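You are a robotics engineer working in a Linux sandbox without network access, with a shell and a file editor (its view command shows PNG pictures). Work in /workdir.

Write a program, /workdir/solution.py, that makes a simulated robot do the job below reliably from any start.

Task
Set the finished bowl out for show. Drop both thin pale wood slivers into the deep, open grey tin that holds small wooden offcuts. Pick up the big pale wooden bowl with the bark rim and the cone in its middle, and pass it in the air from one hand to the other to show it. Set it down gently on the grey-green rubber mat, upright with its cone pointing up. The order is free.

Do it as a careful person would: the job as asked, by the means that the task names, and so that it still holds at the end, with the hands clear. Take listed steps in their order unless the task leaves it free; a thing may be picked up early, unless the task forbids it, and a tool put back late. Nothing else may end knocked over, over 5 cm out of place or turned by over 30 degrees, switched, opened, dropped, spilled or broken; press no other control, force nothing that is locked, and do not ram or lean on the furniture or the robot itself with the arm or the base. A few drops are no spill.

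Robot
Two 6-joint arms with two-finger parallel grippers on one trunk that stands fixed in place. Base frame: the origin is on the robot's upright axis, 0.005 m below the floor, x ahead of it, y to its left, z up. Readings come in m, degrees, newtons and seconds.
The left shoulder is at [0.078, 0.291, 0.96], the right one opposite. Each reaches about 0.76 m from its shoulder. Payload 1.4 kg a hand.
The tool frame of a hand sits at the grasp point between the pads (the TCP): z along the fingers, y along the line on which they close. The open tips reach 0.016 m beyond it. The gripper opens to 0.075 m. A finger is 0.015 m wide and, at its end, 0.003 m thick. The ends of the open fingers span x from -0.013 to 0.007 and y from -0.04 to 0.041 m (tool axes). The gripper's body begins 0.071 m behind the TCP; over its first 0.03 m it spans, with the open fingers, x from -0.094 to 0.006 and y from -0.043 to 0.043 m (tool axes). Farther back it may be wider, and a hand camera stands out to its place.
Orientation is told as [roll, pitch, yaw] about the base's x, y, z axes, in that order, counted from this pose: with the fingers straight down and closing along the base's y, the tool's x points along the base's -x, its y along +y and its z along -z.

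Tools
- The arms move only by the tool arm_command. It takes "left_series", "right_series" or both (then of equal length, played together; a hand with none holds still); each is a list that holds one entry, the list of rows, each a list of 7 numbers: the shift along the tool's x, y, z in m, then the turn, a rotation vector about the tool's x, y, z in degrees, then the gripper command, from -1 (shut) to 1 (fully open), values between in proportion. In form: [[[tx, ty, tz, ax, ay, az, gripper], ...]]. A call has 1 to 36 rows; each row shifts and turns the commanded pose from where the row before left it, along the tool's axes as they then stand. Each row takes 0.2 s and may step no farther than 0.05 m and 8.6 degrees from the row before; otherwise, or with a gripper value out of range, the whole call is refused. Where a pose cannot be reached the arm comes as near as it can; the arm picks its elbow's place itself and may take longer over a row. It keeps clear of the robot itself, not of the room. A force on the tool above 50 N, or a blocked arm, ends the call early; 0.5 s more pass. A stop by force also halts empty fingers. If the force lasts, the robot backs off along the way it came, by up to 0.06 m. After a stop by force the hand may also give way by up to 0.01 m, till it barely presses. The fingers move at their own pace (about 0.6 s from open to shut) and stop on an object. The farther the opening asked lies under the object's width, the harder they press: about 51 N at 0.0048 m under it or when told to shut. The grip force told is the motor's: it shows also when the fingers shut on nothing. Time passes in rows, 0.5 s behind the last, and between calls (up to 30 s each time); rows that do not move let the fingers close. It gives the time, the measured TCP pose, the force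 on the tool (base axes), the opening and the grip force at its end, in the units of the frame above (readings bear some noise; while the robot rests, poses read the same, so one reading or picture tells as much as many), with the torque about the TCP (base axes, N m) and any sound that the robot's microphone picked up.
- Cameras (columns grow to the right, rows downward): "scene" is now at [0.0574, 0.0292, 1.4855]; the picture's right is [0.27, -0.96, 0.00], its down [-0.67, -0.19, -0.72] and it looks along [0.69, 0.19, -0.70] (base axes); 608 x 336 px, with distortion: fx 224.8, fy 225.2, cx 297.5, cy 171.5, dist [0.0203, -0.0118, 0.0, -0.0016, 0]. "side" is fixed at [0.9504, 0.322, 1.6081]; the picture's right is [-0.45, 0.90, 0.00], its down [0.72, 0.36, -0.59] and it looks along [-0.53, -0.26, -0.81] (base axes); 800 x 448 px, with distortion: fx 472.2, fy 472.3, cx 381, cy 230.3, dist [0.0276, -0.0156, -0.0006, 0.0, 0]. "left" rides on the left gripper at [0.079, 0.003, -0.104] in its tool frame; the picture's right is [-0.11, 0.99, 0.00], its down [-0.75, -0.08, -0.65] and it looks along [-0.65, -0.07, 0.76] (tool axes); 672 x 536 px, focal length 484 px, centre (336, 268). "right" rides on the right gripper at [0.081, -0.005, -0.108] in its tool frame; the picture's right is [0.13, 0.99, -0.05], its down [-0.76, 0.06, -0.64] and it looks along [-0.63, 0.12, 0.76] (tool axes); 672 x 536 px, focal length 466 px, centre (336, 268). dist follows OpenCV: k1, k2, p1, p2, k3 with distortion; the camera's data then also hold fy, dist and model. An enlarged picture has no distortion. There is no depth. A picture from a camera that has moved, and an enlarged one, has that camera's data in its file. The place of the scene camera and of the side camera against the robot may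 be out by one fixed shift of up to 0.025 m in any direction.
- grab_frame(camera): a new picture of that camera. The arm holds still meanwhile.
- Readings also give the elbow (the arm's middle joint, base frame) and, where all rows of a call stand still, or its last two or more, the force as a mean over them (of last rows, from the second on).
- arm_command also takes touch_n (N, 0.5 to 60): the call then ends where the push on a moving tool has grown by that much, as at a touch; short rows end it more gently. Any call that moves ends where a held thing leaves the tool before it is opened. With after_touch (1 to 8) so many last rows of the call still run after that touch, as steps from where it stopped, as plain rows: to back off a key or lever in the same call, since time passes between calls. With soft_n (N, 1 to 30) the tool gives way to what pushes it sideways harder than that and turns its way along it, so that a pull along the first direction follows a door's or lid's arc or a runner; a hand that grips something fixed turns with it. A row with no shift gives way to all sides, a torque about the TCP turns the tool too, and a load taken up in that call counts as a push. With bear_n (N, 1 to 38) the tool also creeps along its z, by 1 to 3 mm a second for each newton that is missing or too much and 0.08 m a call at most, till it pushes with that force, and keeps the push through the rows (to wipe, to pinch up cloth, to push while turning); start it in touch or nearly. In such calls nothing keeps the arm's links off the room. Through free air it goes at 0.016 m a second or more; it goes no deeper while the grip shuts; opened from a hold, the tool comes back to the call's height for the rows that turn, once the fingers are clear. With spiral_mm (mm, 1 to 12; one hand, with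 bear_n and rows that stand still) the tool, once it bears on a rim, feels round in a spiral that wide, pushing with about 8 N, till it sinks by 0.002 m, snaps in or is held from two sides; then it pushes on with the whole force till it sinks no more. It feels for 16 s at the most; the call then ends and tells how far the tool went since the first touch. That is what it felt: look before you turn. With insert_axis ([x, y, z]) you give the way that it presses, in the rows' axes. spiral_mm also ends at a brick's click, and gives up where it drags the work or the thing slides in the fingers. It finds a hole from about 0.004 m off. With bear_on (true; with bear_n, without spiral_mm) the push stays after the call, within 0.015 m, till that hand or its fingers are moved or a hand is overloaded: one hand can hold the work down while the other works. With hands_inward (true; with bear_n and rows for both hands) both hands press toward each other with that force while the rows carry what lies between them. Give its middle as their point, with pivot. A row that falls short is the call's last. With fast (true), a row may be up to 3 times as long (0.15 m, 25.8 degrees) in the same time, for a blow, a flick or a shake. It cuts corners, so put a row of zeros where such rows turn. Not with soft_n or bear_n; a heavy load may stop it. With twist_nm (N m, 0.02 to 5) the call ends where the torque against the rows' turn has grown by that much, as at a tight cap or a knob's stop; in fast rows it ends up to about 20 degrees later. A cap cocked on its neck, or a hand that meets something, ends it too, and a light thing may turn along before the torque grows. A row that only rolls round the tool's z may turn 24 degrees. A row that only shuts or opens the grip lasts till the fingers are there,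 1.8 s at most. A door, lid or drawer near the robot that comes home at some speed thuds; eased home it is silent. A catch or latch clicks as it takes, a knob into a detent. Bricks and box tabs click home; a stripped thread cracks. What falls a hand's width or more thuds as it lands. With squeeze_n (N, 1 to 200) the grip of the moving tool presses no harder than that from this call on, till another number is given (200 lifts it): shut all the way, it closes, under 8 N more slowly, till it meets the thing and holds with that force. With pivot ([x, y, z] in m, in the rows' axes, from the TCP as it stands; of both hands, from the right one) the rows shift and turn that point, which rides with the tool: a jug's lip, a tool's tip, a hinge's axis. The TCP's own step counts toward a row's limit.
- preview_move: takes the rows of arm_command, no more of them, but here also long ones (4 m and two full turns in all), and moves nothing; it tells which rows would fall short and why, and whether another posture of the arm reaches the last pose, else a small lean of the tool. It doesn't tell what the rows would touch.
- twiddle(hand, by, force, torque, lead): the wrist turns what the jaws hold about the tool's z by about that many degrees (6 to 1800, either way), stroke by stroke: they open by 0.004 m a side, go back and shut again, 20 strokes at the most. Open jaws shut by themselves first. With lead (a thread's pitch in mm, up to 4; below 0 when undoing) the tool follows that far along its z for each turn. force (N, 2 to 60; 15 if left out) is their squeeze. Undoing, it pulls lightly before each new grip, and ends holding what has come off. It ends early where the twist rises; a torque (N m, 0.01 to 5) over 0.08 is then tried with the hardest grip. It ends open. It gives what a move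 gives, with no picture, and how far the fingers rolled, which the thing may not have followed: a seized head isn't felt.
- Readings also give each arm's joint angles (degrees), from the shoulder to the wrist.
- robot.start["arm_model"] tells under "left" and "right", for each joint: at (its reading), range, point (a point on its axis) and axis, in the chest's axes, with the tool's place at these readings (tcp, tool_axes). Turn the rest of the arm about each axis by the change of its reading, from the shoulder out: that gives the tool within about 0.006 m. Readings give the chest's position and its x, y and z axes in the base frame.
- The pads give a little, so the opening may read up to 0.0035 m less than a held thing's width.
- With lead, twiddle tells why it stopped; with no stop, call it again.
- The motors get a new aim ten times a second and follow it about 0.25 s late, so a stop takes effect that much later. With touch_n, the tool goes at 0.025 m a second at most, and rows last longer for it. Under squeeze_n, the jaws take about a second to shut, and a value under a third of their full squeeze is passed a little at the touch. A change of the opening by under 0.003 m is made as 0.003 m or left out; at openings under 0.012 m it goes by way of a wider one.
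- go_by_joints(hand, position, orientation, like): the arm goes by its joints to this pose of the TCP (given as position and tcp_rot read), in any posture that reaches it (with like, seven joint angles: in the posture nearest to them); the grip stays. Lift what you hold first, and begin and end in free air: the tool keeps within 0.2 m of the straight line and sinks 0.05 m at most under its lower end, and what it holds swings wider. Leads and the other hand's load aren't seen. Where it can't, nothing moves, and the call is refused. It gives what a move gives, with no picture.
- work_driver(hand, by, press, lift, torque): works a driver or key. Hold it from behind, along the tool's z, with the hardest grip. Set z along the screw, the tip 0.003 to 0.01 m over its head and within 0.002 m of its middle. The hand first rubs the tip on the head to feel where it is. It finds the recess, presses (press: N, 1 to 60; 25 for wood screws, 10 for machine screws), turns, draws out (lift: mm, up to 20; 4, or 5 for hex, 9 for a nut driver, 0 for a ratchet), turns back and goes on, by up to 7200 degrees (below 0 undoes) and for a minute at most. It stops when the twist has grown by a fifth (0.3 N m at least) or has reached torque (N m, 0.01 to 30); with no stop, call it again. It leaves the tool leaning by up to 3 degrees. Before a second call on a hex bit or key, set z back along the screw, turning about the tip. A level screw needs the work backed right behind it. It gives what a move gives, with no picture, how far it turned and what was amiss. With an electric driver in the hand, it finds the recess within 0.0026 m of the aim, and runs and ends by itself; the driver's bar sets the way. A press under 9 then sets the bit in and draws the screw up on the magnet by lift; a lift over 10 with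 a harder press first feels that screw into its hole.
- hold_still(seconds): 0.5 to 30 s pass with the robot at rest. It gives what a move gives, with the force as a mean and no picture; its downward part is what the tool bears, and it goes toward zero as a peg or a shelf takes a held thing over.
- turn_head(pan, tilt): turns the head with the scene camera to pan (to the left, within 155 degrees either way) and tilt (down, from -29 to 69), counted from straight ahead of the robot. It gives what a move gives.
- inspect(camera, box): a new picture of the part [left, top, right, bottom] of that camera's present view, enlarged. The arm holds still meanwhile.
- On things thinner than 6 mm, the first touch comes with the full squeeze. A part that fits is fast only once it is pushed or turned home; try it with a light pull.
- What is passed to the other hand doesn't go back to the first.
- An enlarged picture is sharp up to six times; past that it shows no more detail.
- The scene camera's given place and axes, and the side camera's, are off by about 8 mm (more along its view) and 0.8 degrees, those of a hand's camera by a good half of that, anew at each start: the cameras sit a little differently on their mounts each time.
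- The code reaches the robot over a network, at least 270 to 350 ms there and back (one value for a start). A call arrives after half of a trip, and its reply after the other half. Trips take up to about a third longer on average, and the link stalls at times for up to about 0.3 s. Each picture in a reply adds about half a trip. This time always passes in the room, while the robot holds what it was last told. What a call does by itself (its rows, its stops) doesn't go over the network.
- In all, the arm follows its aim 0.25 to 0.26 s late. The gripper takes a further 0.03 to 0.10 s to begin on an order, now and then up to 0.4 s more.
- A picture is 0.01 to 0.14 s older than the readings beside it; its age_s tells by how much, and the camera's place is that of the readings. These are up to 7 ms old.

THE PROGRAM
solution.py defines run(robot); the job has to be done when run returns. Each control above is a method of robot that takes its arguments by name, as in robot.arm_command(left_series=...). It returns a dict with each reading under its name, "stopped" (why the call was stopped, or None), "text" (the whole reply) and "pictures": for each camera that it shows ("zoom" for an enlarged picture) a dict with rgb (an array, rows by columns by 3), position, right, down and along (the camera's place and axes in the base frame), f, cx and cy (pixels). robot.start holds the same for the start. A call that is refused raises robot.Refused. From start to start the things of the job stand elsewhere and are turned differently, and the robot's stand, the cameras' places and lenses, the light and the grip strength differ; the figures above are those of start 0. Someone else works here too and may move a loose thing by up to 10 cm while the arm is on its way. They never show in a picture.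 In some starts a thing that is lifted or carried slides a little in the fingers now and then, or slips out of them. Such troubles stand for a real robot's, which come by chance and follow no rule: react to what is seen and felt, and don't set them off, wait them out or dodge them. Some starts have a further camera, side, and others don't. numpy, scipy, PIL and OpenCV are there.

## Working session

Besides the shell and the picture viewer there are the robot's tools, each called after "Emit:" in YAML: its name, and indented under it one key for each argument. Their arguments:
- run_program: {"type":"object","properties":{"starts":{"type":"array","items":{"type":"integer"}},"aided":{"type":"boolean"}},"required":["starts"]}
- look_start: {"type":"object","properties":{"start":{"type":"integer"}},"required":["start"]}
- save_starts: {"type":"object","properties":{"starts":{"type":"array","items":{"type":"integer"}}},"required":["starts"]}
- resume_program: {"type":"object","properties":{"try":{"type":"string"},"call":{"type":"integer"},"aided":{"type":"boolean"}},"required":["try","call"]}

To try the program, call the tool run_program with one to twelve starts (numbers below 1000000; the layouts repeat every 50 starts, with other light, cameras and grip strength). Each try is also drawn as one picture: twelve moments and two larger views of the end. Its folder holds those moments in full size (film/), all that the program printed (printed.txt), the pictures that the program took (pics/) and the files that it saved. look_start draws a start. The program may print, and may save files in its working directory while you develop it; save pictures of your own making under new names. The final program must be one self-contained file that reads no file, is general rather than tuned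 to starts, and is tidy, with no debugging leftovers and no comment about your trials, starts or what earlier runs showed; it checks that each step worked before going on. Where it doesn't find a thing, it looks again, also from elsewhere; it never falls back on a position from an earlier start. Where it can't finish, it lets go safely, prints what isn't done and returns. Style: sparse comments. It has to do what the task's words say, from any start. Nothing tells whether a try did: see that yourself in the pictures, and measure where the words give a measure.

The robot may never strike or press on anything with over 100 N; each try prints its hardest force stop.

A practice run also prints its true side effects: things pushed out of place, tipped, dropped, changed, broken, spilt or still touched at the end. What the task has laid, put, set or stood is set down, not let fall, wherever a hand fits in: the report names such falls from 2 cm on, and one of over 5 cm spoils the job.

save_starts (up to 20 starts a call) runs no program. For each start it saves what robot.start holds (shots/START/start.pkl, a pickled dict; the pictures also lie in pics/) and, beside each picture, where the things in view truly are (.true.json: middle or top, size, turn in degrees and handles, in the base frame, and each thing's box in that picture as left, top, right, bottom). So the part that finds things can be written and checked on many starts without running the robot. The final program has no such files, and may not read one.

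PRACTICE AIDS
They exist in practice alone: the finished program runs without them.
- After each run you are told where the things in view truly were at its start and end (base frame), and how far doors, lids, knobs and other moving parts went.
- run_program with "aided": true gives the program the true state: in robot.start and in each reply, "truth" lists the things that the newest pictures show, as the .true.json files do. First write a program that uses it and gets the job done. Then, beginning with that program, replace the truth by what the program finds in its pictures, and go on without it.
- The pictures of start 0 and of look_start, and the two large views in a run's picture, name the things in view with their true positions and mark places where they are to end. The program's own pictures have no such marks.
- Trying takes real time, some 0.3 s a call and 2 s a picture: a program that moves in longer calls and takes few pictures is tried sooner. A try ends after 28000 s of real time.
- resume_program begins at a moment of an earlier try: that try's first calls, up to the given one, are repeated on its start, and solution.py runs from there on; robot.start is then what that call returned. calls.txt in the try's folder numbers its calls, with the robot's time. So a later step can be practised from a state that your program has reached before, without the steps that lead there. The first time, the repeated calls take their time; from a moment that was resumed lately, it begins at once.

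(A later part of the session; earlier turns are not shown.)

```bash
cd /workdir && sed -n 1150,1450p solution.py
```

```text
    def slivers(self, wanted):
        """The slivers that the head sees on and around the mat."""
        self.look()
        for reach in (0.2, 0.35):
            view = self.behind_things(self.body.zoom(self.bench.mat, reach))
            found = self.bench.spot_slivers(view, self.bench.mat, reach)
            if len(found) >= wanted:
                break
        return found

    def follow_sliver(self, hand, sliver, trusted):
        """Measure the sliver anew from the hand above it; a trusted one need not show."""
        middle, _, length = sliver
        from_mat = middle - self.bench.mat
        view = self.behind_things(self.body.look_from(hand))
        self.bench.fit_mat(view)
        middle = self.bench.mat + from_mat
        for seen, direction, extent in self.bench.spot_slivers(view, middle, 0.08, expected=True):
            hidden = max(length - extent, 0) / 2
            seen = seen + toward(direction) * np.clip((middle - seen) @ toward(direction), -hidden, hidden)
            if np.linalg.norm(seen - middle) < 0.02:
                return seen, direction, max(length, extent)
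        if not trusted:
            raise Setback("the sliver no longer lies where it lay")
        return middle, *sliver[1:]


class Planner:
    """Chooses poses and ways by the arms' reach and by what stands around."""

    TOO_COSTLY = 40

    def __init__(self, bench, *clouds):
        self.bench = bench
        tin = bench.tin_points() if "tin" in bench.belief else -UP
        self.things = cKDTree(np.vstack([bench.clutter, tin, *clouds]))

    def gaps(self, centres, radii):
        """How far each of these balls keeps from the things, and from what is below."""
        floor = np.maximum(self.bench.height, PLATE_TOP * (centres[:, 0] - radii < PLATE_FRONT))
        return self.things.query(centres, distance_upper_bound=0.12)[0] - radii, centres[:, 2] - radii - floor

    def cost(self, hand, pose, opening, held=None):
        q = hand.solve(pose)
        margin = hand.arm.margin(q)
        if margin < 0:
            return np.inf
        centres, radii = hand.balls(q, opening)
        things, floor = self.gaps(centres, radii)
        cost = (2 * shortfall(things[:4].min(), 0.015) + 8 * shortfall(things[4:].min(), 0.035)
                + 6 * shortfall(floor[4:].min(), 0.02))
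        if held:
            margin = min(margin, hand.arm.margin(q - BOWL_WEIGHT * hand.arm.sag(q, held)))
            sight = unit(compose(pose, held)[0] + 0.1 * UP - self.bench.eye)
            cost += shortfall((np.linalg.norm(np.cross(centres - self.bench.eye, sight), axis=1) - radii).min(), 0.06)
        return cost + 4 * shortfall(margin, 10)

    def cheapest(self, options, rest):
        """The least total of an option's own cost and rest(option), with that option."""
        best = np.inf, None
        for own, option in sorted(options, key=first):
            if own >= min(best[0], self.TOO_COSTLY):
                break
            best = min(best, (own + rest(option), option), key=first)
        return best if best[0] < self.TOO_COSTLY else (np.inf, None)

    def route(self, hand, goal, opening):
        """The shortest of several ways to these joint angles that keeps clear."""
        def gap(q):
            return np.min(self.gaps(*hand.balls(q, opening)))

        def detours(q):
            p, R = hand.pose(q)
            inward = unit((hand.arm.foot - p) * FLAT)
            moved = [hand.solve((p + up * UP + back * inward, R))
                     for up, back in ((0.05, 0), (0.12, 0.03), (0.2, 0.08), (0.03, 0.1))]
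            inside = [np.clip(angles, hand.arm.low + 2, hand.arm.high - 2) for angles in moved]
            return [q, *inside, tucked(q[0])]

        def crowding(way):
            return 20 * min(shortfall(min(map(gap, subdivide([hand.aim, *way], 4))), wanted), 1.5)
        wanted = np.clip(0.8 * min(gap(hand.aim), gap(goal)), 0.015, 0.04)
        ways = [[leaving, coming, goal] for leaving in detours(hand.aim) for coming in detours(goal)]
        lengths = [np.linalg.norm(np.diff([hand.aim, *way], axis=0), axis=1).sum() / 500 for way in ways]
        return self.cheapest(zip(lengths, ways), crowding)[1]

    def reach_down(self, hand, point, rise, opening, options):
        return self.cheapest(options, lambda angles: sum(
            self.cost(hand, tips_at(point + up * UP, leaning(*angles)), opening) for up in (0, rise)) / 2)

    def pinch(self, hand, sliver):
        """Cost and yaw, lean and tilt of the best pinch across the sliver; none if it lies against the tin."""
        middle, direction, _ = sliver
        if np.linalg.norm((middle - self.bench.tin) * FLAT) < self.bench.belief["tin"][2] + NARROW_OPENING / 2:
            return np.inf, None
        options = [((twist / 20) ** 2 + ((lean - 20) / 25) ** 2 + (tilt / 6) ** 2, (yaw + twist, lean, tilt))
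                   for yaw in (direction, direction + 180) for twist in range(-50, 51, 10)
                   for lean in range(-10, 61, 5) for tilt in range(-12, 13, 6)]
        return self.reach_down(hand, middle - 0.008 * UP, 0.05, PINCH_OPENING, options)

    def release(self, hand, yaw, lean):
        """Cost and yaw, lean and tilt of the best way to hold a sliver, pinched like this, into the tin."""
        away = heading(self.bench.tin - hand.arm.foot)
        options = [((wrap(away + turn - yaw) / 120) ** 2 + (turn / 60) ** 2 + ((new - lean) / 25) ** 2,
                    (away + turn, new, 0)) for turn in range(-75, 76, 15) for new in range(0, 71, 5)]
        return self.reach_down(hand, self.bench.tin - 0.015 * UP, 0.06, NARROW_OPENING, options)

    def room(self, pose):
        """The cost of the bowl's nearness to other things and to the bench's edge."""
        gap = self.things.query(self.bench.bowl_points(pose), distance_upper_bound=0.1)[0].min()
        return 8 * shortfall(gap, 0.025) + sum(not self.bench.on_top(pose[0], far) for far in (0.06, 0.08, 0.1)) ** 2

    def hold(self, hand, pose, grip):
        """The cost of holding the bowl like this, and of coming to it or leaving it."""
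        tool = compose(pose, grip)
        if unit((tool[0] - hand.arm.foot) * FLAT) @ tool[1][:, 2] < -0.05:
            return np.inf
        return (self.cost(hand, tool, RIM_OPENING, inverse(grip))
                + self.cost(hand, backed_off(tool, STAND_OFF), RIM_OPENING))

    def stands(self):
        """Poses of the bowl on the mat, with their costs."""
        offsets = [0 * UP] + [far * toward(angle) for far in (0.018, 0.036) for angle in range(0, 360, 60)]
        poses = [(self.bench.mat + offset, rotation(UP * yaw)) for offset in offsets for yaw in range(0, 360, 15)]
        return [((np.linalg.norm(pose[0] - self.bench.mat) / 0.018) ** 2 + self.room(pose), pose) for pose in poses]

    def stand(self, hand, grip, stands, yaw=None):
        """Cost and pose of the best way to set the bowl down from this grip, turning it little from yaw."""
        if yaw is not None:
            stands = [(cost + (wrap(heading(pose[1][:, 0]) - yaw) / 100) ** 2, pose) for cost, pose in stands]
        return self.cheapest(stands, lambda pose: self.hold(hand, pose, grip))

    def final_grips(self, hand):
        """Grips with the cost of setting the bowl down from them."""
        stands = self.stands()
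        return [(drawback + self.stand(hand, grip, stands)[0], grip) for grip, drawback in self.bench.rim_grips()]

    def grip(self, hand, pose, grips, beside=None):
        """Cost and choice of the best of these grips, away from the other hand's grip."""
        if beside:
            grips = [(cost + 60 * shortfall(abs(wrap(heading(grip[0]) - heading(beside[0]))), 110), grip)
                     for cost, grip in grips]
        return self.cheapest(grips, lambda grip: self.hold(hand, pose, grip))

    def aside(self, hand, point):
        """Cost and choice of a grip, and of a place for the bowl that leaves this point free."""
        p, R = self.bench.bowl
        picks = [(drawback + self.hold(hand, (p, R), grip), grip) for grip, drawback in self.bench.rim_grips()]
        options = []
        for far, angle in itertools.product((0.06, 0.1, 0.14), range(0, 360, 30)):
            pose = p + far * toward(angle), R
            own = (self.room(pose) + 100 * shortfall(np.linalg.norm(pose[0] - point), 0.25)
                   + 50 * max(pose[0][0] - p[0], 0))
            options += [(own + cost + far, (grip, pose)) for cost, grip in picks]
        return self.cheapest(options, lambda option: self.hold(hand, option[1], option[0]))

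    def righting(self, hand):
        """Cost and choice of a grip, on the raised side if it can be, to roll the lying bowl onto its foot."""
        lying, upright = self.bench.bowl, self.bench.below(self.bench.bowl)
        grips = [(drawback + self.hold(hand, upright, grip) + 10 * (1 - lying[1][2] @ unit(grip[0])), grip)
                 for grip, drawback in self.bench.rim_grips()]
        return self.grip(hand, lying, grips)

    def handover(self, giver, taker, final_grips):
        """Cost and choice of the first hand's grip and of the pose in which it offers the bowl."""
        start, mat = self.bench.bowl, self.bench.mat
        picks = [(drawback + self.hold(giver, start, grip), grip) for grip, drawback in self.bench.rim_grips()]
        options = []
        for share, nearer, turn in itertools.product((0, 0.25, 0.5, 0.75), (-0.04, 0, 0.04, 0.08), range(-90, 91, 15)):
            place = mat + share * (start[0] - mat) + [-nearer, 0, SHOW_HEIGHT]
            pose = place, rotation(UP * (heading(start[1][:, 0]) + turn))
            own = self.room(pose) + (turn / 90) ** 2 + (nearer / 0.1) ** 2 + (share - 0.4) ** 2
            options += [(own + cost, (grip, pose)) for cost, grip in picks]

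        def rest(option):
            cost = self.hold(giver, option[1], option[0])
            return cost if cost > self.TOO_COSTLY else cost + self.grip(taker, option[1], final_grips, option[0])[0]
        return self.cheapest(options, rest)


class Job:
    """The steps of the job, each checked and started over if it fails."""

    def __init__(self, robot):
        self.belief = Belief()
        self.body, self.bench = Body(robot, self.belief), Bench(self.belief)
        self.scout = Scout(self.body, self.bench)
        self.hands, self.move = self.body.hands, self.body.move
        self.binned, self.lying = 0, []
        self.pinched, self.over_tin = None, False
        self.receiver, self.standing = None, False

    def planner(self, hand):
        """A planner to which the bowl and the other arm are in the way too."""
        clouds = [other.surface().reshape(-1, 3) for other in self.hands if other is not hand]
        if "bowl" in self.belief:
            clouds.append(self.bench.bowl_points(self.bench.bowl))
        return Planner(self.bench, *clouds)

    def straight(self, hand, pose, speed=0.06, **leg):
        self.move(Leg(hand, hand.line(pose), **leg), speed=speed)

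    def travel(self, hand, pose, opening, speed=0.2):
        goal = np.clip(hand.solve(pose), hand.arm.low + 1, hand.arm.high - 1)
        if hand.parked:
            self.move(Leg(hand, [tucked(goal[0])], opening=opening))
        self.move(Leg(hand, self.planner(hand).route(hand, goal, opening), opening=opening), speed=speed)

    def park(self, hand):
        self.move(Leg(hand, [*self.planner(hand).route(hand, tucked(hand.aim[0]), hand.opening), PARKED]))

    def withdraw(self, hand):
        self.move(Leg(hand, hand.as_far_as(backed_off(hand.pose(hand.aim), STAND_OFF))), speed=0.06)
        self.park(hand)

    def clear_view(self):
        """Raise both hands, the last bit from the shoulder if they are far out, and draw them aside."""
        legs = []
        for hand in self.hands:
            path = [hand.aim, *hand.as_far_as(shifted(hand.pose(), UP * max(CLEAR_HEIGHT - hand.pose()[0][2], 0)))]
            while hand.pose(path[-1])[0][2] < CLEAR_HEIGHT - 0.01 and path[-1][1] > PARKED[1]:
                path.append(path[-1] + [0, -2, 0, 2, 0, 0])
            legs.append(Leg(hand, [*path, tucked(hand.aim[0] / 2), PARKED]))
        self.move(*legs)

    def look_from_hands(self, point):
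        """Pictures of this place from both hands, held high and near the body."""
        legs = []
        for hand in self.hands:
            way = point - hand.arm.foot
            yaw = np.clip(heading(way), -50, 50)
            lean = np.degrees(np.arctan2(np.hypot(way[0], way[1]) - 0.17, 0.14 - way[2])) - 32
            q = hand.arm.joints(hand.arm.foot + 0.26 * toward(yaw) + 0.08 * UP, leaning(yaw, max(lean, 15)))
            legs.append(Leg(hand, [tucked(q[0]), q], opening=WIDEST))
        self.move(*legs, rest=2)
        views = [self.scout.behind_things(self.body.look_from(hand)) for hand in self.hands]
        self.move(*[Leg(hand, [tucked(hand.aim[0]), PARKED]) for hand in self.hands])
        return views

    def take_bearings(self):
        """Find the mat, and the height of the bench from how the hands see it."""
        self.clear_view()
        for aside in (0.0, 0.08, -0.08):
            if self.scout.find_mat():
                views = self.look_from_hands(self.bench.mat + [0, aside, 0])
                unfitted = [view for view in views if not self.bench.fit_mat(view)]
                if len(unfitted) == 1:
                    self.bench.fit_mat(unfitted[0])
                if len(unfitted) < 2:
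                    return
        raise Setback("the mat was not found")

    def find_slivers(self):
        found = self.scout.slivers(2 - self.binned)
        if self.binned >= 2:
            return [sliver for sliver in found if self.bench.on_mat(sliver[0])]
        for point in (self.bench.mat, self.bench.tin):
            if not found:
                for view in self.look_from_hands(point):
                    self.bench.fit_mat(view)
                    found = found or self.bench.spot_slivers(view, point, 0.22)
        # One that was lost right over the tin, and shows nowhere else, has fallen in.
        self.binned += self.over_tin and self.binned + len(found) < 2
        self.over_tin = False
        return found

    def plan_pinch(self, sliver):
        """Cost, hand and angles of the best way to take this sliver to the tin."""
        plans = [(np.inf, None, None)]
        for hand in self.hands:
            planner = self.planner(hand)
            cost, angles = planner.pinch(hand, sliver)
            if angles:
                plans.append((cost + planner.release(hand, *angles[:2])[0], hand, angles))
        return min(plans, key=first)

    def touch_down(self, hand, point, axes):
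        """Lower the fingertips onto this point until they lag behind their aim."""
        for depth in (0.01, 0.016, 0.022):
            self.straight(hand, tips_at(point - depth * UP, axes), speed=0.025)
            if hand.pose()[0][2] - hand.pose(hand.aim)[0][2] > 0.006:
                break

    def rake(self, hand, middle, axes):
        """Drag a sliver away from the mat with the shut fingertips."""
        outward = unit((middle - self.bench.mat) * FLAT)
        self.move(Leg(hand, opening=0), rest=3)
        self.touch_down(hand, middle + 0.002 * outward + SLIVER_THICKNESS * UP, axes)
        self.straight(hand, shifted(hand.pose(hand.aim), 0.025 * outward), speed=0.02)

    def pick_sliver(self, hand, sliver, axes, trusted):
        self.travel(hand, backed_off(tips_at(sliver[0] + 0.042 * UP, axes), 0.05), PINCH_OPENING)
        for height, opening in ((0.032, PINCH_OPENING), (0.008, NARROW_OPENING)):
            sliver = self.scout.follow_sliver(hand, sliver, trusted)
            self.straight(hand, tips_at(sliver[0] + height * UP, axes), opening=opening)
            self.body.settle(hand, max(height / 4, 0.0025))
        middle = self.scout.follow_sliver(hand, sliver, trusted=True)[0]
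        self.belief.loosen("mat", [0.005, 0.005, 0, 2, 0, 0])
        self.pinched, hand.held = tips_at(middle, axes), None
        if self.bench.on_mat(middle, grow=0.017) and not self.bench.on_mat(middle):
            self.rake(hand, middle, axes)
```

```bash
cd /workdir && sed -n 1450,1709p solution.py
```

```text
            self.rake(hand, middle, axes)
            raise Setback("the sliver lay too near the mat's edge to be pinched")
        self.touch_down(hand, middle, axes)
        # Shut softly first, as a tapered sliver darts out from between fast fingers.
        for squeeze, rest in ((6, 3), (28, 0)):
            self.move(Leg(hand, [hand.aim], opening=0), seconds=0, rest=rest, squeeze_n=squeeze)
        if hand.holding:
            self.straight(hand, shifted(self.pinched, 0.05 * UP))
        if not hand.holding:
            self.move(Leg(hand, opening=NARROW_OPENING))
            raise Setback("the fingers did not get the sliver")

    def reach_into_tin(self, hand, axes):
        """Lower the fingertips into the tin, unless it no longer stands below them."""
        for depth, within in ((-0.35, 0.004), (0.3, 0.008)):
            if not hand.holding:
                raise Setback("the sliver was lost on the way")
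            self.over_tin = self.bench.fit_tin(self.body.look_from(hand)) > 0
            if not self.over_tin:
                return False
            self.straight(hand, tips_at(self.bench.tin - depth * self.belief["tin"][3] * UP, axes))
            self.body.settle(hand, within)
        return True

    def bin_sliver(self, hand, yaw, lean):
        for _ in range(3):
            angles = self.planner(hand).release(hand, yaw, lean)[1]
            if not angles:
                break
            axes = leaning(*angles)
            self.travel(hand, tips_at(self.bench.tin + 0.045 * UP, axes), 0, speed=0.12)
            if self.reach_into_tin(hand, axes):
                self.move(Leg(hand, opening=NARROW_OPENING), seconds=0, rest=3)
                self.binned, self.over_tin = self.binned + 1, False
                self.straight(hand, tips_at(self.bench.tin + 0.045 * UP, axes))
                return
            self.park(hand)
            self.scout.survey()
        raise Setback("the tin was not reached")

    def clear_slivers(self):
        self.scout.pan = 0
        tried, uncovered = [], False
        for _ in range(10):
            tin, bowl = self.scout.survey()
            if not tin:
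                raise Setback("the tin was not found")
            self.lying = self.find_slivers()
            plans = [(*self.plan_pinch(sliver), sliver) for sliver in self.lying[:max(2 - self.binned, 1)]]
            cost, hand, angles, sliver = min(plans, key=first, default=(np.inf, None, None, None))
            if not sliver and (self.binned >= 2 or not bowl):
                return
            place = sliver[0] if sliver else (self.bench.mat + self.bench.bowl[0]) / 2
            covered = bowl and np.linalg.norm(place - self.bench.bowl[0]) < self.bench.radii.max() + 0.06
            try:
                if covered and cost > 6 and not uncovered:
                    uncovered = True
                    self.uncover(place)
                elif cost < (9 if covered else 20):
                    trusted = any(np.linalg.norm(place - earlier) < 0.008 for earlier in tried)
                    tried.append(place)
                    self.pick_sliver(hand, sliver, leaning(*angles), trusted)
                    self.bin_sliver(hand, *angles[:2])
                    self.park(hand)
                else:
                    return
            except Setback as setback:
                self.recover(setback)

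    def bowl_hands(self):
        """The hand on the bowl's side, and the one on the mat's."""
        return self.hands if self.bench.bowl[0][1] > self.bench.mat[1] - 0.15 else self.hands[::-1]

    def uncover(self, point):
        """Stand the bowl a little way off from this place."""
        hand = self.receiver or self.bowl_hands()[0]
        plan = Planner(self.bench).aside(hand, point)[1]
        if plan:
            self.pick_bowl(hand, plan[0])
            self.carry(hand, shifted(plan[1], CARRY_HEIGHT * UP))
            self.set_down(hand, plan[1])
            self.withdraw(hand)

    def grip_bowl(self, hand, grip, holder=None):
        """Close on the rim of the bowl, which stands or is in the holder's hand."""
        planner, ready = self.planner(hand), backed_off(compose(self.bench.bowl, grip), STAND_OFF)
        outlooks = [((0.08 - up) * 50, shifted(ready, up * UP)) for up in (0, 0.02, 0.04, 0.06, 0.08)]
        outlook = planner.cheapest(outlooks, lambda pose: planner.cost(hand, pose, RIM_OPENING))[1]
        self.standing = False
        self.bench.tried_grips.append(grip)
        self.travel(hand, outlook or ready, RIM_OPENING)
        for distance in (STAND_OFF, 0):
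            if holder:
                self.scout.follow_bowl(holder)
            in_place = bool(holder) or self.scout.bowl_in_place()
            if in_place is False or not (self.bench.fit_bowl(self.body.look_from(hand)) or in_place):
                raise Setback("the bowl is not seen where it stood")
            self.straight(hand, backed_off(compose(self.bench.bowl, grip), distance))
            self.body.settle(hand, 0.003)
        hand.held = compose(inverse(hand.pose()), self.bench.bowl)
        self.move(Leg(hand, opening=0), seconds=0.8, rest=3, squeeze_n=200)
        if not hand.holding:
            raise Setback("the fingers did not get the rim")
        hand.held = compose(inverse(hand.pose()), self.bench.bowl)

    def carry(self, hand, pose, speed=0.09, **leg):
        self.move(Leg(hand, hand.line(pose, hand.held), **leg), speed=speed, seconds=1.0, rest=2)
        self.scout.follow_bowl(hand)

    def pick_bowl(self, hand, grip):
        self.grip_bowl(hand, grip)
        lifted = shifted(self.bench.below(self.bench.bowl), CARRY_HEIGHT * UP)
        self.carry(hand, lifted, speed=0.02, weight=BOWL_WEIGHT)
        self.carry(hand, lifted, weight=np.clip(hand.borne(), 2, 12))
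        if self.bench.bowl[0][2] < self.bench.mat[2] + 0.01:
            raise Setback("the bowl did not come up")

    def release_bowl(self, hand):
        """Let go slowly, once the other hand has taken the weight if it holds the bowl too."""
        for other in self.hands:
            if other is not hand and other.holding:
                self.move(Leg(hand, weight=0), Leg(other, weight=hand.weight + other.weight), seconds=1.6)
        self.move(Leg(hand, opening=RIM_OPENING), seconds=1.6, rest=2)

    def set_down(self, hand, pose, looking=True):
        near = shifted(pose, 0.012 * UP)
        if looking:
            self.carry(hand, near, speed=0.03)
        else:
            self.move(Leg(hand, hand.line(near, hand.held)), speed=0.02)
        self.move(Leg(hand, hand.line(pose, hand.held), weight=0), seconds=3.5)
        self.bench.expect_bowl(pose, 0.005, 1)
        self.release_bowl(hand)

    def right_bowl(self):
        for hand in [self.receiver] if self.receiver else self.bowl_hands():
            grip = Planner(self.bench).righting(hand)[1]
            if grip:
                self.grip_bowl(hand, grip)
                self.set_down(hand, self.bench.below(self.bench.bowl), looking=False)
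                self.withdraw(hand)
                return
        raise Setback("the lying bowl cannot be reached")

    def pass_bowl(self):
        planner, plans = Planner(self.bench), []
        for crossing, (giver, taker) in zip((0, 3), itertools.permutations(self.bowl_hands())):
            final_grips = planner.final_grips(taker)
            cost, plan = planner.handover(giver, taker, final_grips)
            plans.append((cost + crossing, plan, giver, taker, final_grips))
        _, plan, giver, taker, final_grips = min(plans, key=first)
        if not plan:
            raise Setback("the bowl cannot be reached")
        self.pick_bowl(giver, plan[0])
        self.carry(giver, plan[1])
        if span(self.bench.bowl, plan[1]) > 0.012:
            self.carry(giver, plan[1])
        grip = planner.grip(taker, self.bench.bowl, final_grips, inverse(giver.held))[1]
        if not grip:
            raise Setback("the second hand cannot reach the bowl")
        self.grip_bowl(taker, grip, giver)
        self.release_bowl(giver)
        if taker.holding:
            self.receiver = taker
        self.withdraw(giver)
        self.scout.follow_bowl(taker)

    def retake_bowl(self):
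        planner = Planner(self.bench)
        grip = planner.grip(self.receiver, self.bench.bowl, planner.final_grips(self.receiver))[1]
        if not grip:
            raise Setback("the bowl cannot be reached")
        self.pick_bowl(self.receiver, grip)

    def stand_bowl(self, hand):
        planner = Planner(self.bench)
        self.scout.mat_moved()
        for _ in range(3):
            pose = planner.stand(hand, inverse(hand.held), planner.stands(), heading(self.bench.bowl[1][:, 0]))[1]
            if not pose:
                raise Setback("the mat cannot be reached")
            self.carry(hand, shifted(pose, CARRY_HEIGHT * UP))
            if not self.scout.mat_moved():
                break
        self.set_down(hand, pose)
        self.standing = True
        self.withdraw(hand)

    def show_bowl(self):
        if "bowl" in self.belief:
            self.scout.face(self.bench.mat + self.bench.bowl[0])
        for tries_left in range(6, -1, -1):
            if not self.scout.survey()[1]:
                raise Setback("the bowl was not found")
            p, R = self.bench.bowl
            tilt = np.degrees(np.arccos(min(R[2, 2], 1)))
            self.standing = self.standing and np.linalg.norm(p - self.bench.mat) < 0.05 and tilt < 4
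            if self.standing or not tries_left:
                return
            try:
                if tilt > 12:
                    self.right_bowl()
                    continue
                if self.receiver:
                    self.retake_bowl()
                else:
                    self.pass_bowl()
                self.stand_bowl(self.receiver)
            except Setback as setback:
                self.recover(setback)

    def let_go(self, hand):
        """Put down what the hand holds, and draw it back."""
        if hand.holding and not hand.held:
            self.travel(hand, shifted(self.pinched, 0.05 * UP), 0)
            self.straight(hand, self.pinched)
            self.move(Leg(hand, opening=NARROW_OPENING))
        elif hand.holding and hand.weight and not all(other.holding for other in self.hands):
            self.set_down(hand, self.bench.below(compose(hand.pose(), hand.held)), looking=False)
        elif hand.holding:
            self.release_bowl(hand)
        elif hand.held and hand.opening == 0:
            self.bench.expect_bowl(compose(hand.pose(), hand.held), 0.02, 10)
            self.body.resume(hand)
            hand.held = None
        if not hand.parked:
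            self.withdraw(hand)

    def recover(self, setback):
        print(f"Setback: {setback}.")
        for hand in sorted(self.hands, key=lambda hand: (hand.holding, hand.weight)) * 3:
            try:
                self.let_go(hand)
            except Setback as further:
                print(f"Setback: {further}.")

    def attempt(self, step):
        for _ in range(2):
            try:
                step()
                return True
            except Setback as setback:
                self.recover(setback)
        return False

    def not_done(self):
        checks = [(self.lying, "a sliver still lies outside the tin"),
                  (not self.lying and self.binned < 2, f"only {self.binned} of the two slivers were seen into the tin"),
                  (not self.receiver, "the bowl was not passed to the other hand"),
                  (not self.standing, "the bowl was not set down on the mat")]
        return [text for failed, text in checks if failed]


def run(robot):
    job = Job(robot)
    if job.attempt(job.take_bearings):
        for step in (job.clear_slivers, job.show_bowl) * 2:
            if job.not_done():
                job.attempt(step)
    print(f"Not done: {'; '.join(job.not_done())}." if job.not_done() else "Done.")
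```

Emit:
run_program:
  starts: [199,217,163,295,168,183,101,302,324,335,340,344]

```text
start 199: the program ran to its end; ended at 280 s after 153 calls; force stops 0; side effects: none; picture: runs/034_start199/film.png
truly, at the start (base frame, m): wood sliver middle [0.415, -0.078, 0.75], turned -2.0 degrees; scrap tin middle [0.477, -0.315, 0.771], turned 174.0 degrees; wood sliver middle [0.409, -0.163, 0.75], turned -2.0 degrees; volcano bowl middle [0.422, 0.261, 0.801], turned 94.0 degrees; rubber mat top [0.44, -0.118, 0.748], turned -4.0 degrees; parted off stub middle [0.457, -0.312, 0.757], turned 174.0 degrees; rubber mat middle [0.44, -0.118, 0.746], turned -2.0 degrees; parted off stub middle [0.488, -0.298, 0.759], turned 174.0 degrees; parted off stub middle [0.485, -0.333, 0.76], turned 174.0 degrees; felt wax applicator middle [0.58, -0.314, 0.763], turned -56.0 degrees; oil applicator middle [0.677, -0.137, 0.763], turned 41.0 degrees; mount board show card middle [0.653, -0.388, 0.744], turned -86.0 degrees
truly, at the end (base frame, m): wood sliver middle [0.478, -0.321, 0.752], turned 22.0 degrees; scrap tin middle [0.477, -0.315, 0.771], turned 174.0 degrees; wood sliver middle [0.478, -0.316, 0.752], turned 24.0 degrees; volcano bowl middle [0.438, -0.113, 0.805], turned 48.0 degrees; rubber mat top [0.441, -0.118, 0.748], turned -4.0 degrees; lid middle [0.35, 0.553, 0.835], turned -125.0 degrees; green dye bottle middle [0.35, 0.553, 0.791], turned -125.0 degrees
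truly, parts that move: top drawer slides from 0 (shut) to 339 (open) mm: 0 at the start, 0 to 0 on the way, 0 at the end; second drawer slides from 0 (shut) to 339 (open) mm: 0 at the start, 0 to 0 on the way, 0 at the end; bench cupboard door turns from 0 (shut) to 100 (open) degrees: 0 at the start, 0 to 0 on the way, 0 at the end
Setback: the sliver no longer lies where it lay.
Done.

start 217: the program ran to its end; ended at 267 s after 138 calls; force stops 0; side effects: none; picture: runs/034_start217/film.png
truly, at the start (base frame, m): wood sliver middle [0.449, 0.122, 0.742], turned 1.0 degrees; scrap tin middle [0.564, -0.111, 0.762], turned -109.0 degrees; wood sliver middle [0.447, 0.04, 0.742], turned 1.0 degrees; volcano bowl middle [0.44, 0.415, 0.792], turned 96.0 degrees; rubber mat top [0.476, 0.085, 0.741], turned -1.0 degrees; rubber mat middle [0.476, 0.085, 0.738], turned 1.0 degrees; parted off stub middle [0.551, -0.097, 0.752], turned -109.0 degrees; parted off stub middle [0.558, -0.129, 0.75], turned -109.0 degrees; parted off stub middle [0.583, -0.107, 0.752], turned -109.0 degrees; lid middle [0.563, -0.289, 0.868], turned -72.0 degrees; penetrating oil can middle [0.563, -0.289, 0.806], turned -72.0 degrees
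truly, at the end (base frame, m): wood sliver middle [0.555, -0.113, 0.748], turned 41.0 degrees; scrap tin middle [0.564, -0.111, 0.762], turned -109.0 degrees; wood sliver middle [0.563, -0.103, 0.744], turned 51.0 degrees; volcano bowl middle [0.478, 0.099, 0.797], turned 82.0 degrees; rubber mat top [0.478, 0.096, 0.741], turned -2.0 degrees
truly, parts that move: bench cupboard door turns from 0 (shut) to 100 (open) degrees: 0 at the start, 0 to 0 on the way, 0 at the end; top drawer slides from 0 (shut) to 332 (open) mm: 0 at the start, 0 to 0 on the way, 0 at the end; second drawer slides from 0 (shut) to 332 (open) mm: 0 at the start, 0 to 0 on the way, 0 at the end
Done.

start 163: the program ran to its end; ended at 314 s after 166 calls; force stops 0; side effects: none; picture: runs/034_start163/film.png
truly, at the start (base frame, m): wood sliver middle [0.423, 0.081, 0.765], turned -1.0 degrees; scrap tin middle [0.513, -0.167, 0.786], turned 13.0 degrees; wood sliver middle [0.418, -0.004, 0.765], turned -1.0 degrees; volcano bowl middle [0.434, 0.342, 0.816], turned -94.0 degrees; rubber mat top [0.449, 0.042, 0.763], turned -3.0 degrees; rubber mat middle [0.449, 0.042, 0.761], turned -1.0 degrees; parted off stub middle [0.5, -0.153, 0.775], turned 13.0 degrees; lid middle [0.4, -0.37, 0.9], turned -19.0 degrees; parted off stub middle [0.508, -0.186, 0.775], turned 13.0 degrees; parted off stub middle [0.532, -0.163, 0.772], turned 13.0 degrees; penetrating oil can middle [0.4, -0.37, 0.833], turned -19.0 degrees
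truly, at the end (base frame, m): wood sliver middle [0.509, -0.164, 0.764], turned 39.0 degrees; scrap tin middle [0.513, -0.167, 0.786], turned 13.0 degrees; wood sliver middle [0.526, -0.179, 0.764], turned -28.0 degrees; volcano bowl middle [0.451, 0.045, 0.82], turned -123.0 degrees; rubber mat top [0.449, 0.042, 0.763], turned -3.0 degrees; lid middle [0.4, -0.37, 0.9], turned -19.0 degrees; lid middle [0.392, 0.703, 0.975], turned -116.0 degrees; penetrating oil can middle [0.4, -0.37, 0.833], turned -19.0 degrees; deionised water bottle middle [0.392, 0.703, 0.87], turned -116.0 degrees
truly, parts that move: top drawer slides from 0 (shut) to 339 (open) mm: 0 at the start, 0 to 0 on the way, 0 at the end; bench cupboard door turns from 0 (shut) to 100 (open) degrees: 0 at the start, 0 to 0 on the way, 0 at the end; second drawer slides from 0 (shut) to 339 (open) mm: 0 at the start, 0 to 0 on the way, 0 at the end
Setback: the sliver no longer lies where it lay.
Done.

start 295: the program ran to its end; ended at 264 s after 137 calls; force stops 0; side effects: none; picture: runs/034_start295/film.png
truly, at the start (base frame, m): wood sliver middle [0.455, 0.151, 0.746], turned 0.0 degrees; scrap tin middle [0.497, -0.194, 0.765], turned -78.0 degrees; wood sliver middle [0.453, 0.067, 0.746], turned 0.0 degrees; volcano bowl middle [0.435, 0.393, 0.796], turned 96.0 degrees; rubber mat top [0.482, 0.113, 0.744], turned -2.0 degrees; rubber mat middle [0.482, 0.113, 0.742], turned 0.0 degrees; parted off stub middle [0.478, -0.188, 0.756], turned -78.0 degrees; parted off stub middle [0.501, -0.212, 0.753], turned -78.0 degrees; lid middle [0.46, -0.405, 0.894], turned -121.0 degrees; penetrating oil can middle [0.46, -0.405, 0.821], turned -121.0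 degrees; lid middle [0.385, 0.689, 0.957], turned -7.0 degrees
truly, at the end (base frame, m): wood sliver middle [0.495, -0.2, 0.747], turned 17.0 degrees; scrap tin middle [0.497, -0.194, 0.765], turned -78.0 degrees; wood sliver middle [0.492, -0.197, 0.747], turned 16.0 degrees; volcano bowl middle [0.48, 0.114, 0.801], turned 66.0 degrees; rubber mat top [0.482, 0.113, 0.744], turned -2.0 degrees; lid middle [0.385, 0.689, 0.957], turned -7.0 degrees; lid middle [0.46, -0.405, 0.894], turned -121.0 degrees; deionised water bottle middle [0.385, 0.689, 0.852], turned -7.0 degrees; penetrating oil can middle [0.46, -0.405, 0.821], turned -121.0 degrees
truly, parts that move: top drawer slides from 0 (shut) to 336 (open) mm: 0 at the start, 0 to 0 on the way, 0 at the end; bench cupboard door turns from 0 (shut) to 100 (open) degrees: 0 at the start, 0 to 0 on the way, 0 at the end; second drawer slides from 0 (shut) to 336 (open) mm: 0 at the start, 0 to 0 on the way, 0 at the end
Done.

start 168: the program ran to its end; ended at 260 s after 134 calls; force stops 0; side effects: none; picture: runs/034_start168/film.png
truly, at the start (base frame, m): wood sliver middle [0.416, 0.179, 0.771], turned 8.0 degrees; scrap tin middle [0.469, -0.102, 0.792], turned 10.0 degrees; wood sliver middle [0.424, 0.094, 0.771], turned 8.0 degrees; volcano bowl middle [0.457, 0.391, 0.822], turned 12.0 degrees; rubber mat top [0.448, 0.144, 0.769], turned 6.0 degrees; parted off stub middle [0.462, -0.122, 0.782], turned 10.0 degrees; parted off stub middle [0.456, -0.087, 0.78], turned 10.0 degrees; parted off stub middle [0.489, -0.099, 0.779], turned 10.0 degrees; felt wax applicator middle [0.657, -0.233, 0.783], turned -15.0 degrees; mount board show card middle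 [0.672, -0.336, 0.765], turned -85.0 degrees; rubber mat middle [0.448, 0.144, 0.767], turned 8.0 degrees; oil applicator middle [0.635, -0.083, 0.783], turned 58.0 degrees; lid middle [0.344, 0.596, 0.894], turned -122.0 degrees; rubber stamp middle [0.775, -0.312, 0.801], turned -87.0 degrees; oil bottle middle [0.344, 0.596, 0.831], turned -122.0 degrees; wax lid middle [0.795, -0.149, 0.794], turned 3.0 degrees
truly, at the end (base frame, m): wood sliver middle [0.475, -0.111, 0.774], turned -15.0 degrees; scrap tin middle [0.469, -0.102, 0.792], turned 10.0 degrees; wood sliver middle [0.462, -0.098, 0.773], turned 33.0 degrees; volcano bowl middle [0.447, 0.146, 0.826], turned 12.0 degrees; rubber mat top [0.449, 0.145, 0.769], turned 5.0 degrees; lid middle [0.344, 0.596, 0.894], turned -122.0 degrees; oil bottle middle [0.344, 0.596, 0.831], turned -122.0 degrees; lid middle [0.479, 0.643, 0.861], turned -100.0 degrees
truly, parts that move: bench cupboard door turns from 0 (shut) to 100 (open) degrees: 0 at the start, 0 to 0 on the way, 0 at the end; top drawer slides from 0 (shut) to 341 (open) mm: 0 at the start, 0 to 0 on the way, 0 at the end; second drawer slides from 0 (shut) to 341 (open) mm: 0 at the start, 0 to 0 on the way, 0 at the end
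Done.

start 183: the program ran to its end; ended at 253 s after 135 calls; force stops 0; side effects: none; picture: runs/034_start183/film.png
truly, at the start (base frame, m): wood sliver middle [0.403, -0.026, 0.787], turned 6.0 degrees; scrap tin middle [0.432, -0.245, 0.808], turned 5.0 degrees; wood sliver middle [0.409, -0.114, 0.787], turned 6.0 degrees; volcano bowl middle [0.433, 0.236, 0.839], turned -83.0 degrees; rubber mat top [0.435, -0.063, 0.785], turned 4.0 degrees; parted off stub middle [0.42, -0.228, 0.796], turned 5.0 degrees; parted off stub middle [0.423, -0.264, 0.797], turned 5.0 degrees; parted off stub middle [0.452, -0.244, 0.795], turned 5.0 degrees; rubber mat middle [0.435, -0.063, 0.782], turned 6.0 degrees; felt wax applicator middle [0.606, -0.199, 0.799], turned 4.0 degrees; oil applicator middle [0.623, -0.106, 0.799], turned 28.0 degrees
truly, at the end (base frame, m): wood sliver middle [0.432, -0.238, 0.788], turned 40.0 degrees; scrap tin middle [0.432, -0.245, 0.808], turned 5.0 degrees; wood sliver middle [0.429, -0.24, 0.795], turned 28.0 degrees; volcano bowl middle [0.435, -0.062, 0.844], turned -127.0 degrees; rubber mat top [0.435, -0.063, 0.785], turned 4.0 degrees; lid middle [0.419, 0.546, 0.919], turned 170.0 degrees; penetrating oil can middle [0.419, 0.546, 0.853], turned 170.0 degrees; parted off stub middle [0.423, -0.264, 0.797], turned 5.0 degrees
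truly, parts that move: bench cupboard door turns from 0 (shut) to 100 (open) degrees: 0 at the start, 0 to 0 on the way, 0 at the end; top drawer slides from 0 (shut) to 351 (open) mm: 0 at the start, 0 to 0 on the way, 0 at the end; second drawer slides from 0 (shut) to 351 (open) mm: 0 at the start, 0 to 0 on the way, 0 at the end
Done.

start 101: the program ran to its end; ended at 256 s after 135 calls; force stops 0; side effects: none; picture: runs/034_start101/film.png
truly, at the start (base frame, m): wood sliver middle [0.418, 0.091, 0.748], turned 5.0 degrees; scrap tin middle [0.376, -0.121, 0.768], turned 72.0 degrees; wood sliver middle [0.422, 0.007, 0.748], turned 5.0 degrees; volcano bowl middle [0.448, 0.326, 0.798], turned -177.0 degrees; rubber mat top [0.447, 0.055, 0.746], turned 3.0 degrees; parted off stub middle [0.357, -0.125, 0.757], turned 72.0 degrees; parted off stub middle [0.382, -0.102, 0.755], turned 72.0 degrees; parted off stub middle [0.389, -0.136, 0.757], turned 72.0 degrees; rubber mat middle [0.447, 0.055, 0.743], turned 5.0 degrees; lid middle [0.708, 0.259, 0.828], turned 97.0 degrees; oil applicator middle [0.621, -0.176, 0.76], turned -32.0 degrees; green dye bottle middle [0.708, 0.259, 0.786], turned 97.0 degrees; lid middle [0.762, 0.153, 0.974], turned 131.0 degrees
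truly, at the end (base frame, m): wood sliver middle [0.38, -0.126, 0.749], turned 46.0 degrees; scrap tin middle [0.376, -0.121, 0.768], turned 72.0 degrees; wood sliver middle [0.375, -0.125, 0.749], turned 45.0 degrees; volcano bowl middle [0.45, 0.052, 0.802], turned 169.0 degrees; rubber mat top [0.448, 0.057, 0.746], turned 3.0 degrees
truly, parts that move: top drawer slides from 0 (shut) to 336 (open) mm: 0 at the start, 0 to 0 on the way, 0 at the end; bench cupboard door turns from 0 (shut) to 100 (open) degrees: 0 at the start, 0 to 0 on the way, 0 at the end; second drawer slides from 0 (shut) to 336 (open) mm: 0 at the start, 0 to 0 on the way, 0 at the end
Done.

start 302: the program ran to its end; ended at 252 s after 135 calls; force stops 0; side effects: none; picture: runs/034_start302/film.png
truly, at the start (base frame, m): wood sliver middle [0.477, -0.159, 0.879], turned -10.0 degrees; scrap tin middle [0.47, -0.48, 0.904], turned 36.0 degrees; wood sliver middle [0.457, -0.254, 0.879], turned -10.0 degrees; volcano bowl middle [0.518, 0.115, 0.937], turned 177.0 degrees; rubber mat top [0.5, -0.208, 0.877], turned -12.0 degrees; rubber mat middle [0.5, -0.208, 0.874], turned -10.0 degrees; parted off stub middle [0.448, -0.47, 0.89], turned 36.0 degrees; parted off stub middle [0.473, -0.503, 0.892], turned 36.0 degrees; oil applicator middle [0.65, -0.359, 0.893], turned -17.0 degrees; top drawer middle [0.645, 0.398, 0.732], slid to 0.0 (shut 0.0, open 0.389); bench cupboard door middle [0.389, -0.202, 0.484], turned to 0.0 degrees (shut 0.0, open 100.0)
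truly, at the end (base frame, m): wood sliver middle [0.47, -0.47, 0.878], turned -58.0 degrees; scrap tin middle [0.47, -0.48, 0.904], turned 36.0 degrees; wood sliver middle [0.482, -0.482, 0.882], turned -10.0 degrees; volcano bowl middle [0.505, -0.204, 0.942], turned 89.0 degrees; rubber mat top [0.5, -0.208, 0.877], turned -12.0 degrees; parted off stub middle [0.448, -0.471, 0.89], turned 36.0 degrees; parted off stub middle [0.473, -0.503, 0.892], turned 36.0 degrees; parted off stub middle [0.49, -0.466, 0.888], turned 37.0 degrees
truly, parts that move: top drawer slides from 0 (shut) to 389 (open) mm: 0 at the start, 0 to 0 on the way, 0 at the end; bench cupboard door turns from 0 (shut) to 100 (open) degrees: 0 at the start, 0 to 0 on the way, 0 at the end; second drawer slides from 0 (shut) to 389 (open) mm: 0 at the start, 0 to 0 on the way, 0 at the end
Done.

start 324: the program ran to its end; ended at 262 s after 135 calls; force stops 0; side effects: none; picture: runs/034_start324/film.png
truly, at the start (base frame, m): wood sliver middle [0.495, 0.044, 0.772], turned -1.0 degrees; scrap tin middle [0.48, -0.235, 0.792], turned 146.0 degrees; wood sliver middle [0.49, -0.041, 0.772], turned -1.0 degrees; volcano bowl middle [0.509, 0.332, 0.823], turned -107.0 degrees; rubber mat top [0.521, 0.005, 0.77], turned -3.0 degrees; rubber mat middle [0.521, 0.005, 0.768], turned -1.0 degrees; parted off stub middle [0.478, -0.255, 0.78], turned 146.0 degrees
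truly, at the end (base frame, m): wood sliver middle [0.476, -0.24, 0.774], turned -5.0 degrees; scrap tin middle [0.48, -0.235, 0.792], turned 146.0 degrees; wood sliver middle [0.465, -0.244, 0.771], turned 27.0 degrees; volcano bowl middle [0.521, 0.001, 0.827], turned 163.0 degrees; rubber mat top [0.521, 0.005, 0.77], turned -3.0 degrees
truly, parts that move: bench cupboard door turns from 0 (shut) to 100 (open) degrees: 0 at the start, 0 to 0 on the way, 0 at the end; top drawer slides from 0 (shut) to 340 (open) mm: 0 at the start, 0 to 0 on the way, 0 at the end; second drawer slides from 0 (shut) to 340 (open) mm: 0 at the start, 0 to 0 on the way, 0 at the end
Done.

start 335: the program ran to its end; ended at 279 s after 153 calls; force stops 0; side effects: none; picture: runs/034_start335/film.png
truly, at the start (base frame, m): wood sliver middle [0.489, 0.087, 0.768], turned 3.0 degrees; scrap tin middle [0.496, -0.148, 0.788], turned -101.0 degrees; wood sliver middle [0.491, 0.002, 0.768], turned 3.0 degrees; volcano bowl middle [0.467, 0.419, 0.818], turned 105.0 degrees; rubber mat top [0.518, 0.049, 0.766], turned 1.0 degrees; parted off stub middle [0.48, -0.135, 0.779], turned -101.0 degrees; parted off stub middle [0.492, -0.168, 0.775], turned -101.0 degrees; lid middle [0.502, -0.306, 0.895], turned -109.0 degrees; parted off stub middle [0.514, -0.141, 0.776], turned -101.0 degrees; rubber mat middle [0.518, 0.049, 0.763], turned 3.0 degrees; oil bottle middle [0.502, -0.306, 0.83], turned -109.0 degrees
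truly, at the end (base frame, m): wood sliver middle [0.493, -0.153, 0.77], turned -8.0 degrees; scrap tin middle [0.496, -0.148, 0.788], turned -101.0 degrees; wood sliver middle [0.498, -0.136, 0.766], turned 60.0 degrees; volcano bowl middle [0.519, 0.055, 0.823], turned 136.0 degrees; rubber mat top [0.519, 0.05, 0.766], turned 1.0 degrees; lid middle [0.502, -0.306, 0.895], turned -109.0 degrees
truly, parts that move: bench cupboard door turns from 0 (shut) to 100 (open) degrees: 0 at the start, 0 to 0 on the way, 0 at the end; top drawer slides from 0 (shut) to 341 (open) mm: 0 at the start, 0 to 0 on the way, 0 at the end; second drawer slides from 0 (shut) to 341 (open) mm: 0 at the start, 0 to 0 on the way, 0 at the end
Setback: the sliver no longer lies where it lay.
Done.

start 340: the program ran to its end; ended at 410 s after 230 calls; force stops 0; side effects: none; picture: runs/034_start340/film.png
truly, at the start (base frame, m): wood sliver middle [0.462, -0.183, 0.842], turned 1.0 degrees; scrap tin middle [0.585, -0.468, 0.866], turned -149.0 degrees; wood sliver middle [0.46, -0.276, 0.842], turned 1.0 degrees; volcano bowl middle [0.466, 0.194, 0.898], turned 97.0 degrees; rubber mat top [0.492, -0.225, 0.84], turned -1.0 degrees; rubber mat middle [0.492, -0.225, 0.838], turned 1.0 degrees; parted off stub middle [0.605, -0.479, 0.852], turned -149.0 degrees; polish can middle [0.552, 0.469, 0.885], turned -27.0 degrees; polish cap middle [0.552, 0.469, 0.942], turned -27.0 degrees; oil applicator middle [0.662, -0.209, 0.856], turned 13.0 degrees; felt wax applicator middle [0.68, -0.312, 0.856], turned -10.0 degrees; mount board show card middle [0.702, -0.46, 0.836], turned -89.0 degrees; top drawer middle [0.58, 0.443, 0.701], slid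 to 0.0 (shut 0.0, open 0.372); glue bottle middle [0.716, -0.081, 0.923], turned 49.0 degrees; rubber stamp middle [0.787, -0.483, 0.875], turned -96.0 degrees; second drawer middle [0.579, 0.443, 0.568], slid to 0.0 (shut 0.0, open 0.372)
truly, at the end (base frame, m): wood sliver middle [0.577, -0.456, 0.848], turned -10.0 degrees; scrap tin middle [0.585, -0.468, 0.866], turned -149.0 degrees; wood sliver middle [0.585, -0.462, 0.841], turned -2.0 degrees; volcano bowl middle [0.474, -0.228, 0.903], turned -23.0 degrees; rubber mat top [0.492, -0.225, 0.84], turned -1.0 degrees; polish cap middle [0.552, 0.469, 0.942], turned -27.0 degrees; polish can middle [0.552, 0.469, 0.885], turned -27.0 degrees
truly, parts that move: top drawer slides from 0 (shut) to 372 (open) mm: 0 at the start, 0 to 0 on the way, 0 at the end; second drawer slides from 0 (shut) to 372 (open) mm: 0 at the start, 0 to 0 on the way, 0 at the end; bench cupboard door turns from 0 (shut) to 100 (open) degrees: 0 at the start, 0 to 0 on the way, 0 at the end
Setback: a move was cut short: stopped in row 17 (left hand): the held thing left the tool; the commanded pose is now the measured one.
Done.

start 344: the program ran to its end; ended at 277 s after 152 calls; force stops 0; side effects: none; picture: runs/034_start344/film.png
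truly, at the start (base frame, m): wood sliver middle [0.446, -0.126, 0.759], turned 4.0 degrees; scrap tin middle [0.396, -0.331, 0.78], turned -112.0 degrees; wood sliver middle [0.45, -0.211, 0.759], turned 4.0 degrees; volcano bowl middle [0.439, 0.179, 0.81], turned -69.0 degrees; rubber mat top [0.476, -0.162, 0.757], turned 2.0 degrees; parted off stub middle [0.384, -0.316, 0.77], turned -112.0 degrees; parted off stub middle [0.416, -0.328, 0.769], turned -112.0 degrees; parted off stub middle [0.389, -0.35, 0.767], turned -112.0 degrees; rubber mat middle [0.476, -0.162, 0.755], turned 4.0 degrees; felt wax applicator middle [0.66, -0.242, 0.773], turned -10.0 degrees; lid middle [0.705, 0.051, 0.977], turned 174.0 degrees; oil applicator middle [0.692, -0.164, 0.773], turned 51.0 degrees; lid middle [0.4, 0.461, 0.897], turned 62.0 degrees; mount board show card middle [0.677, -0.347, 0.753], turned -91.0 degrees
truly, at the end (base frame, m): wood sliver middle [0.391, -0.334, 0.758], turned -20.0 degrees; scrap tin middle [0.396, -0.331, 0.78], turned -112.0 degrees; wood sliver middle [0.388, -0.335, 0.762], turned -2.0 degrees; volcano bowl middle [0.471, -0.154, 0.815], turned -9.0 degrees; rubber mat top [0.477, -0.162, 0.757], turned 2.0 degrees; lid middle [0.4, 0.461, 0.897], turned 62.0 degrees; oil bottle middle [0.4, 0.461, 0.827], turned 62.0 degrees; parted off stub middle [0.389, -0.351, 0.767], turned -112.0 degrees; parted off stub middle [0.384, -0.315, 0.77], turned -112.0 degrees; parted off stub middle [0.416, -0.328, 0.769], turned -112.0 degrees
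truly, parts that move: bench cupboard door turns from 0 (shut) to 100 (open) degrees: 0 at the start, 0 to 0 on the way, 0 at the end; top drawer slides from 0 (shut) to 339 (open) mm: 0 at the start, 0 to 0 on the way, 0 at the end
Setback: the sliver no longer lies where it lay.
Done.
```

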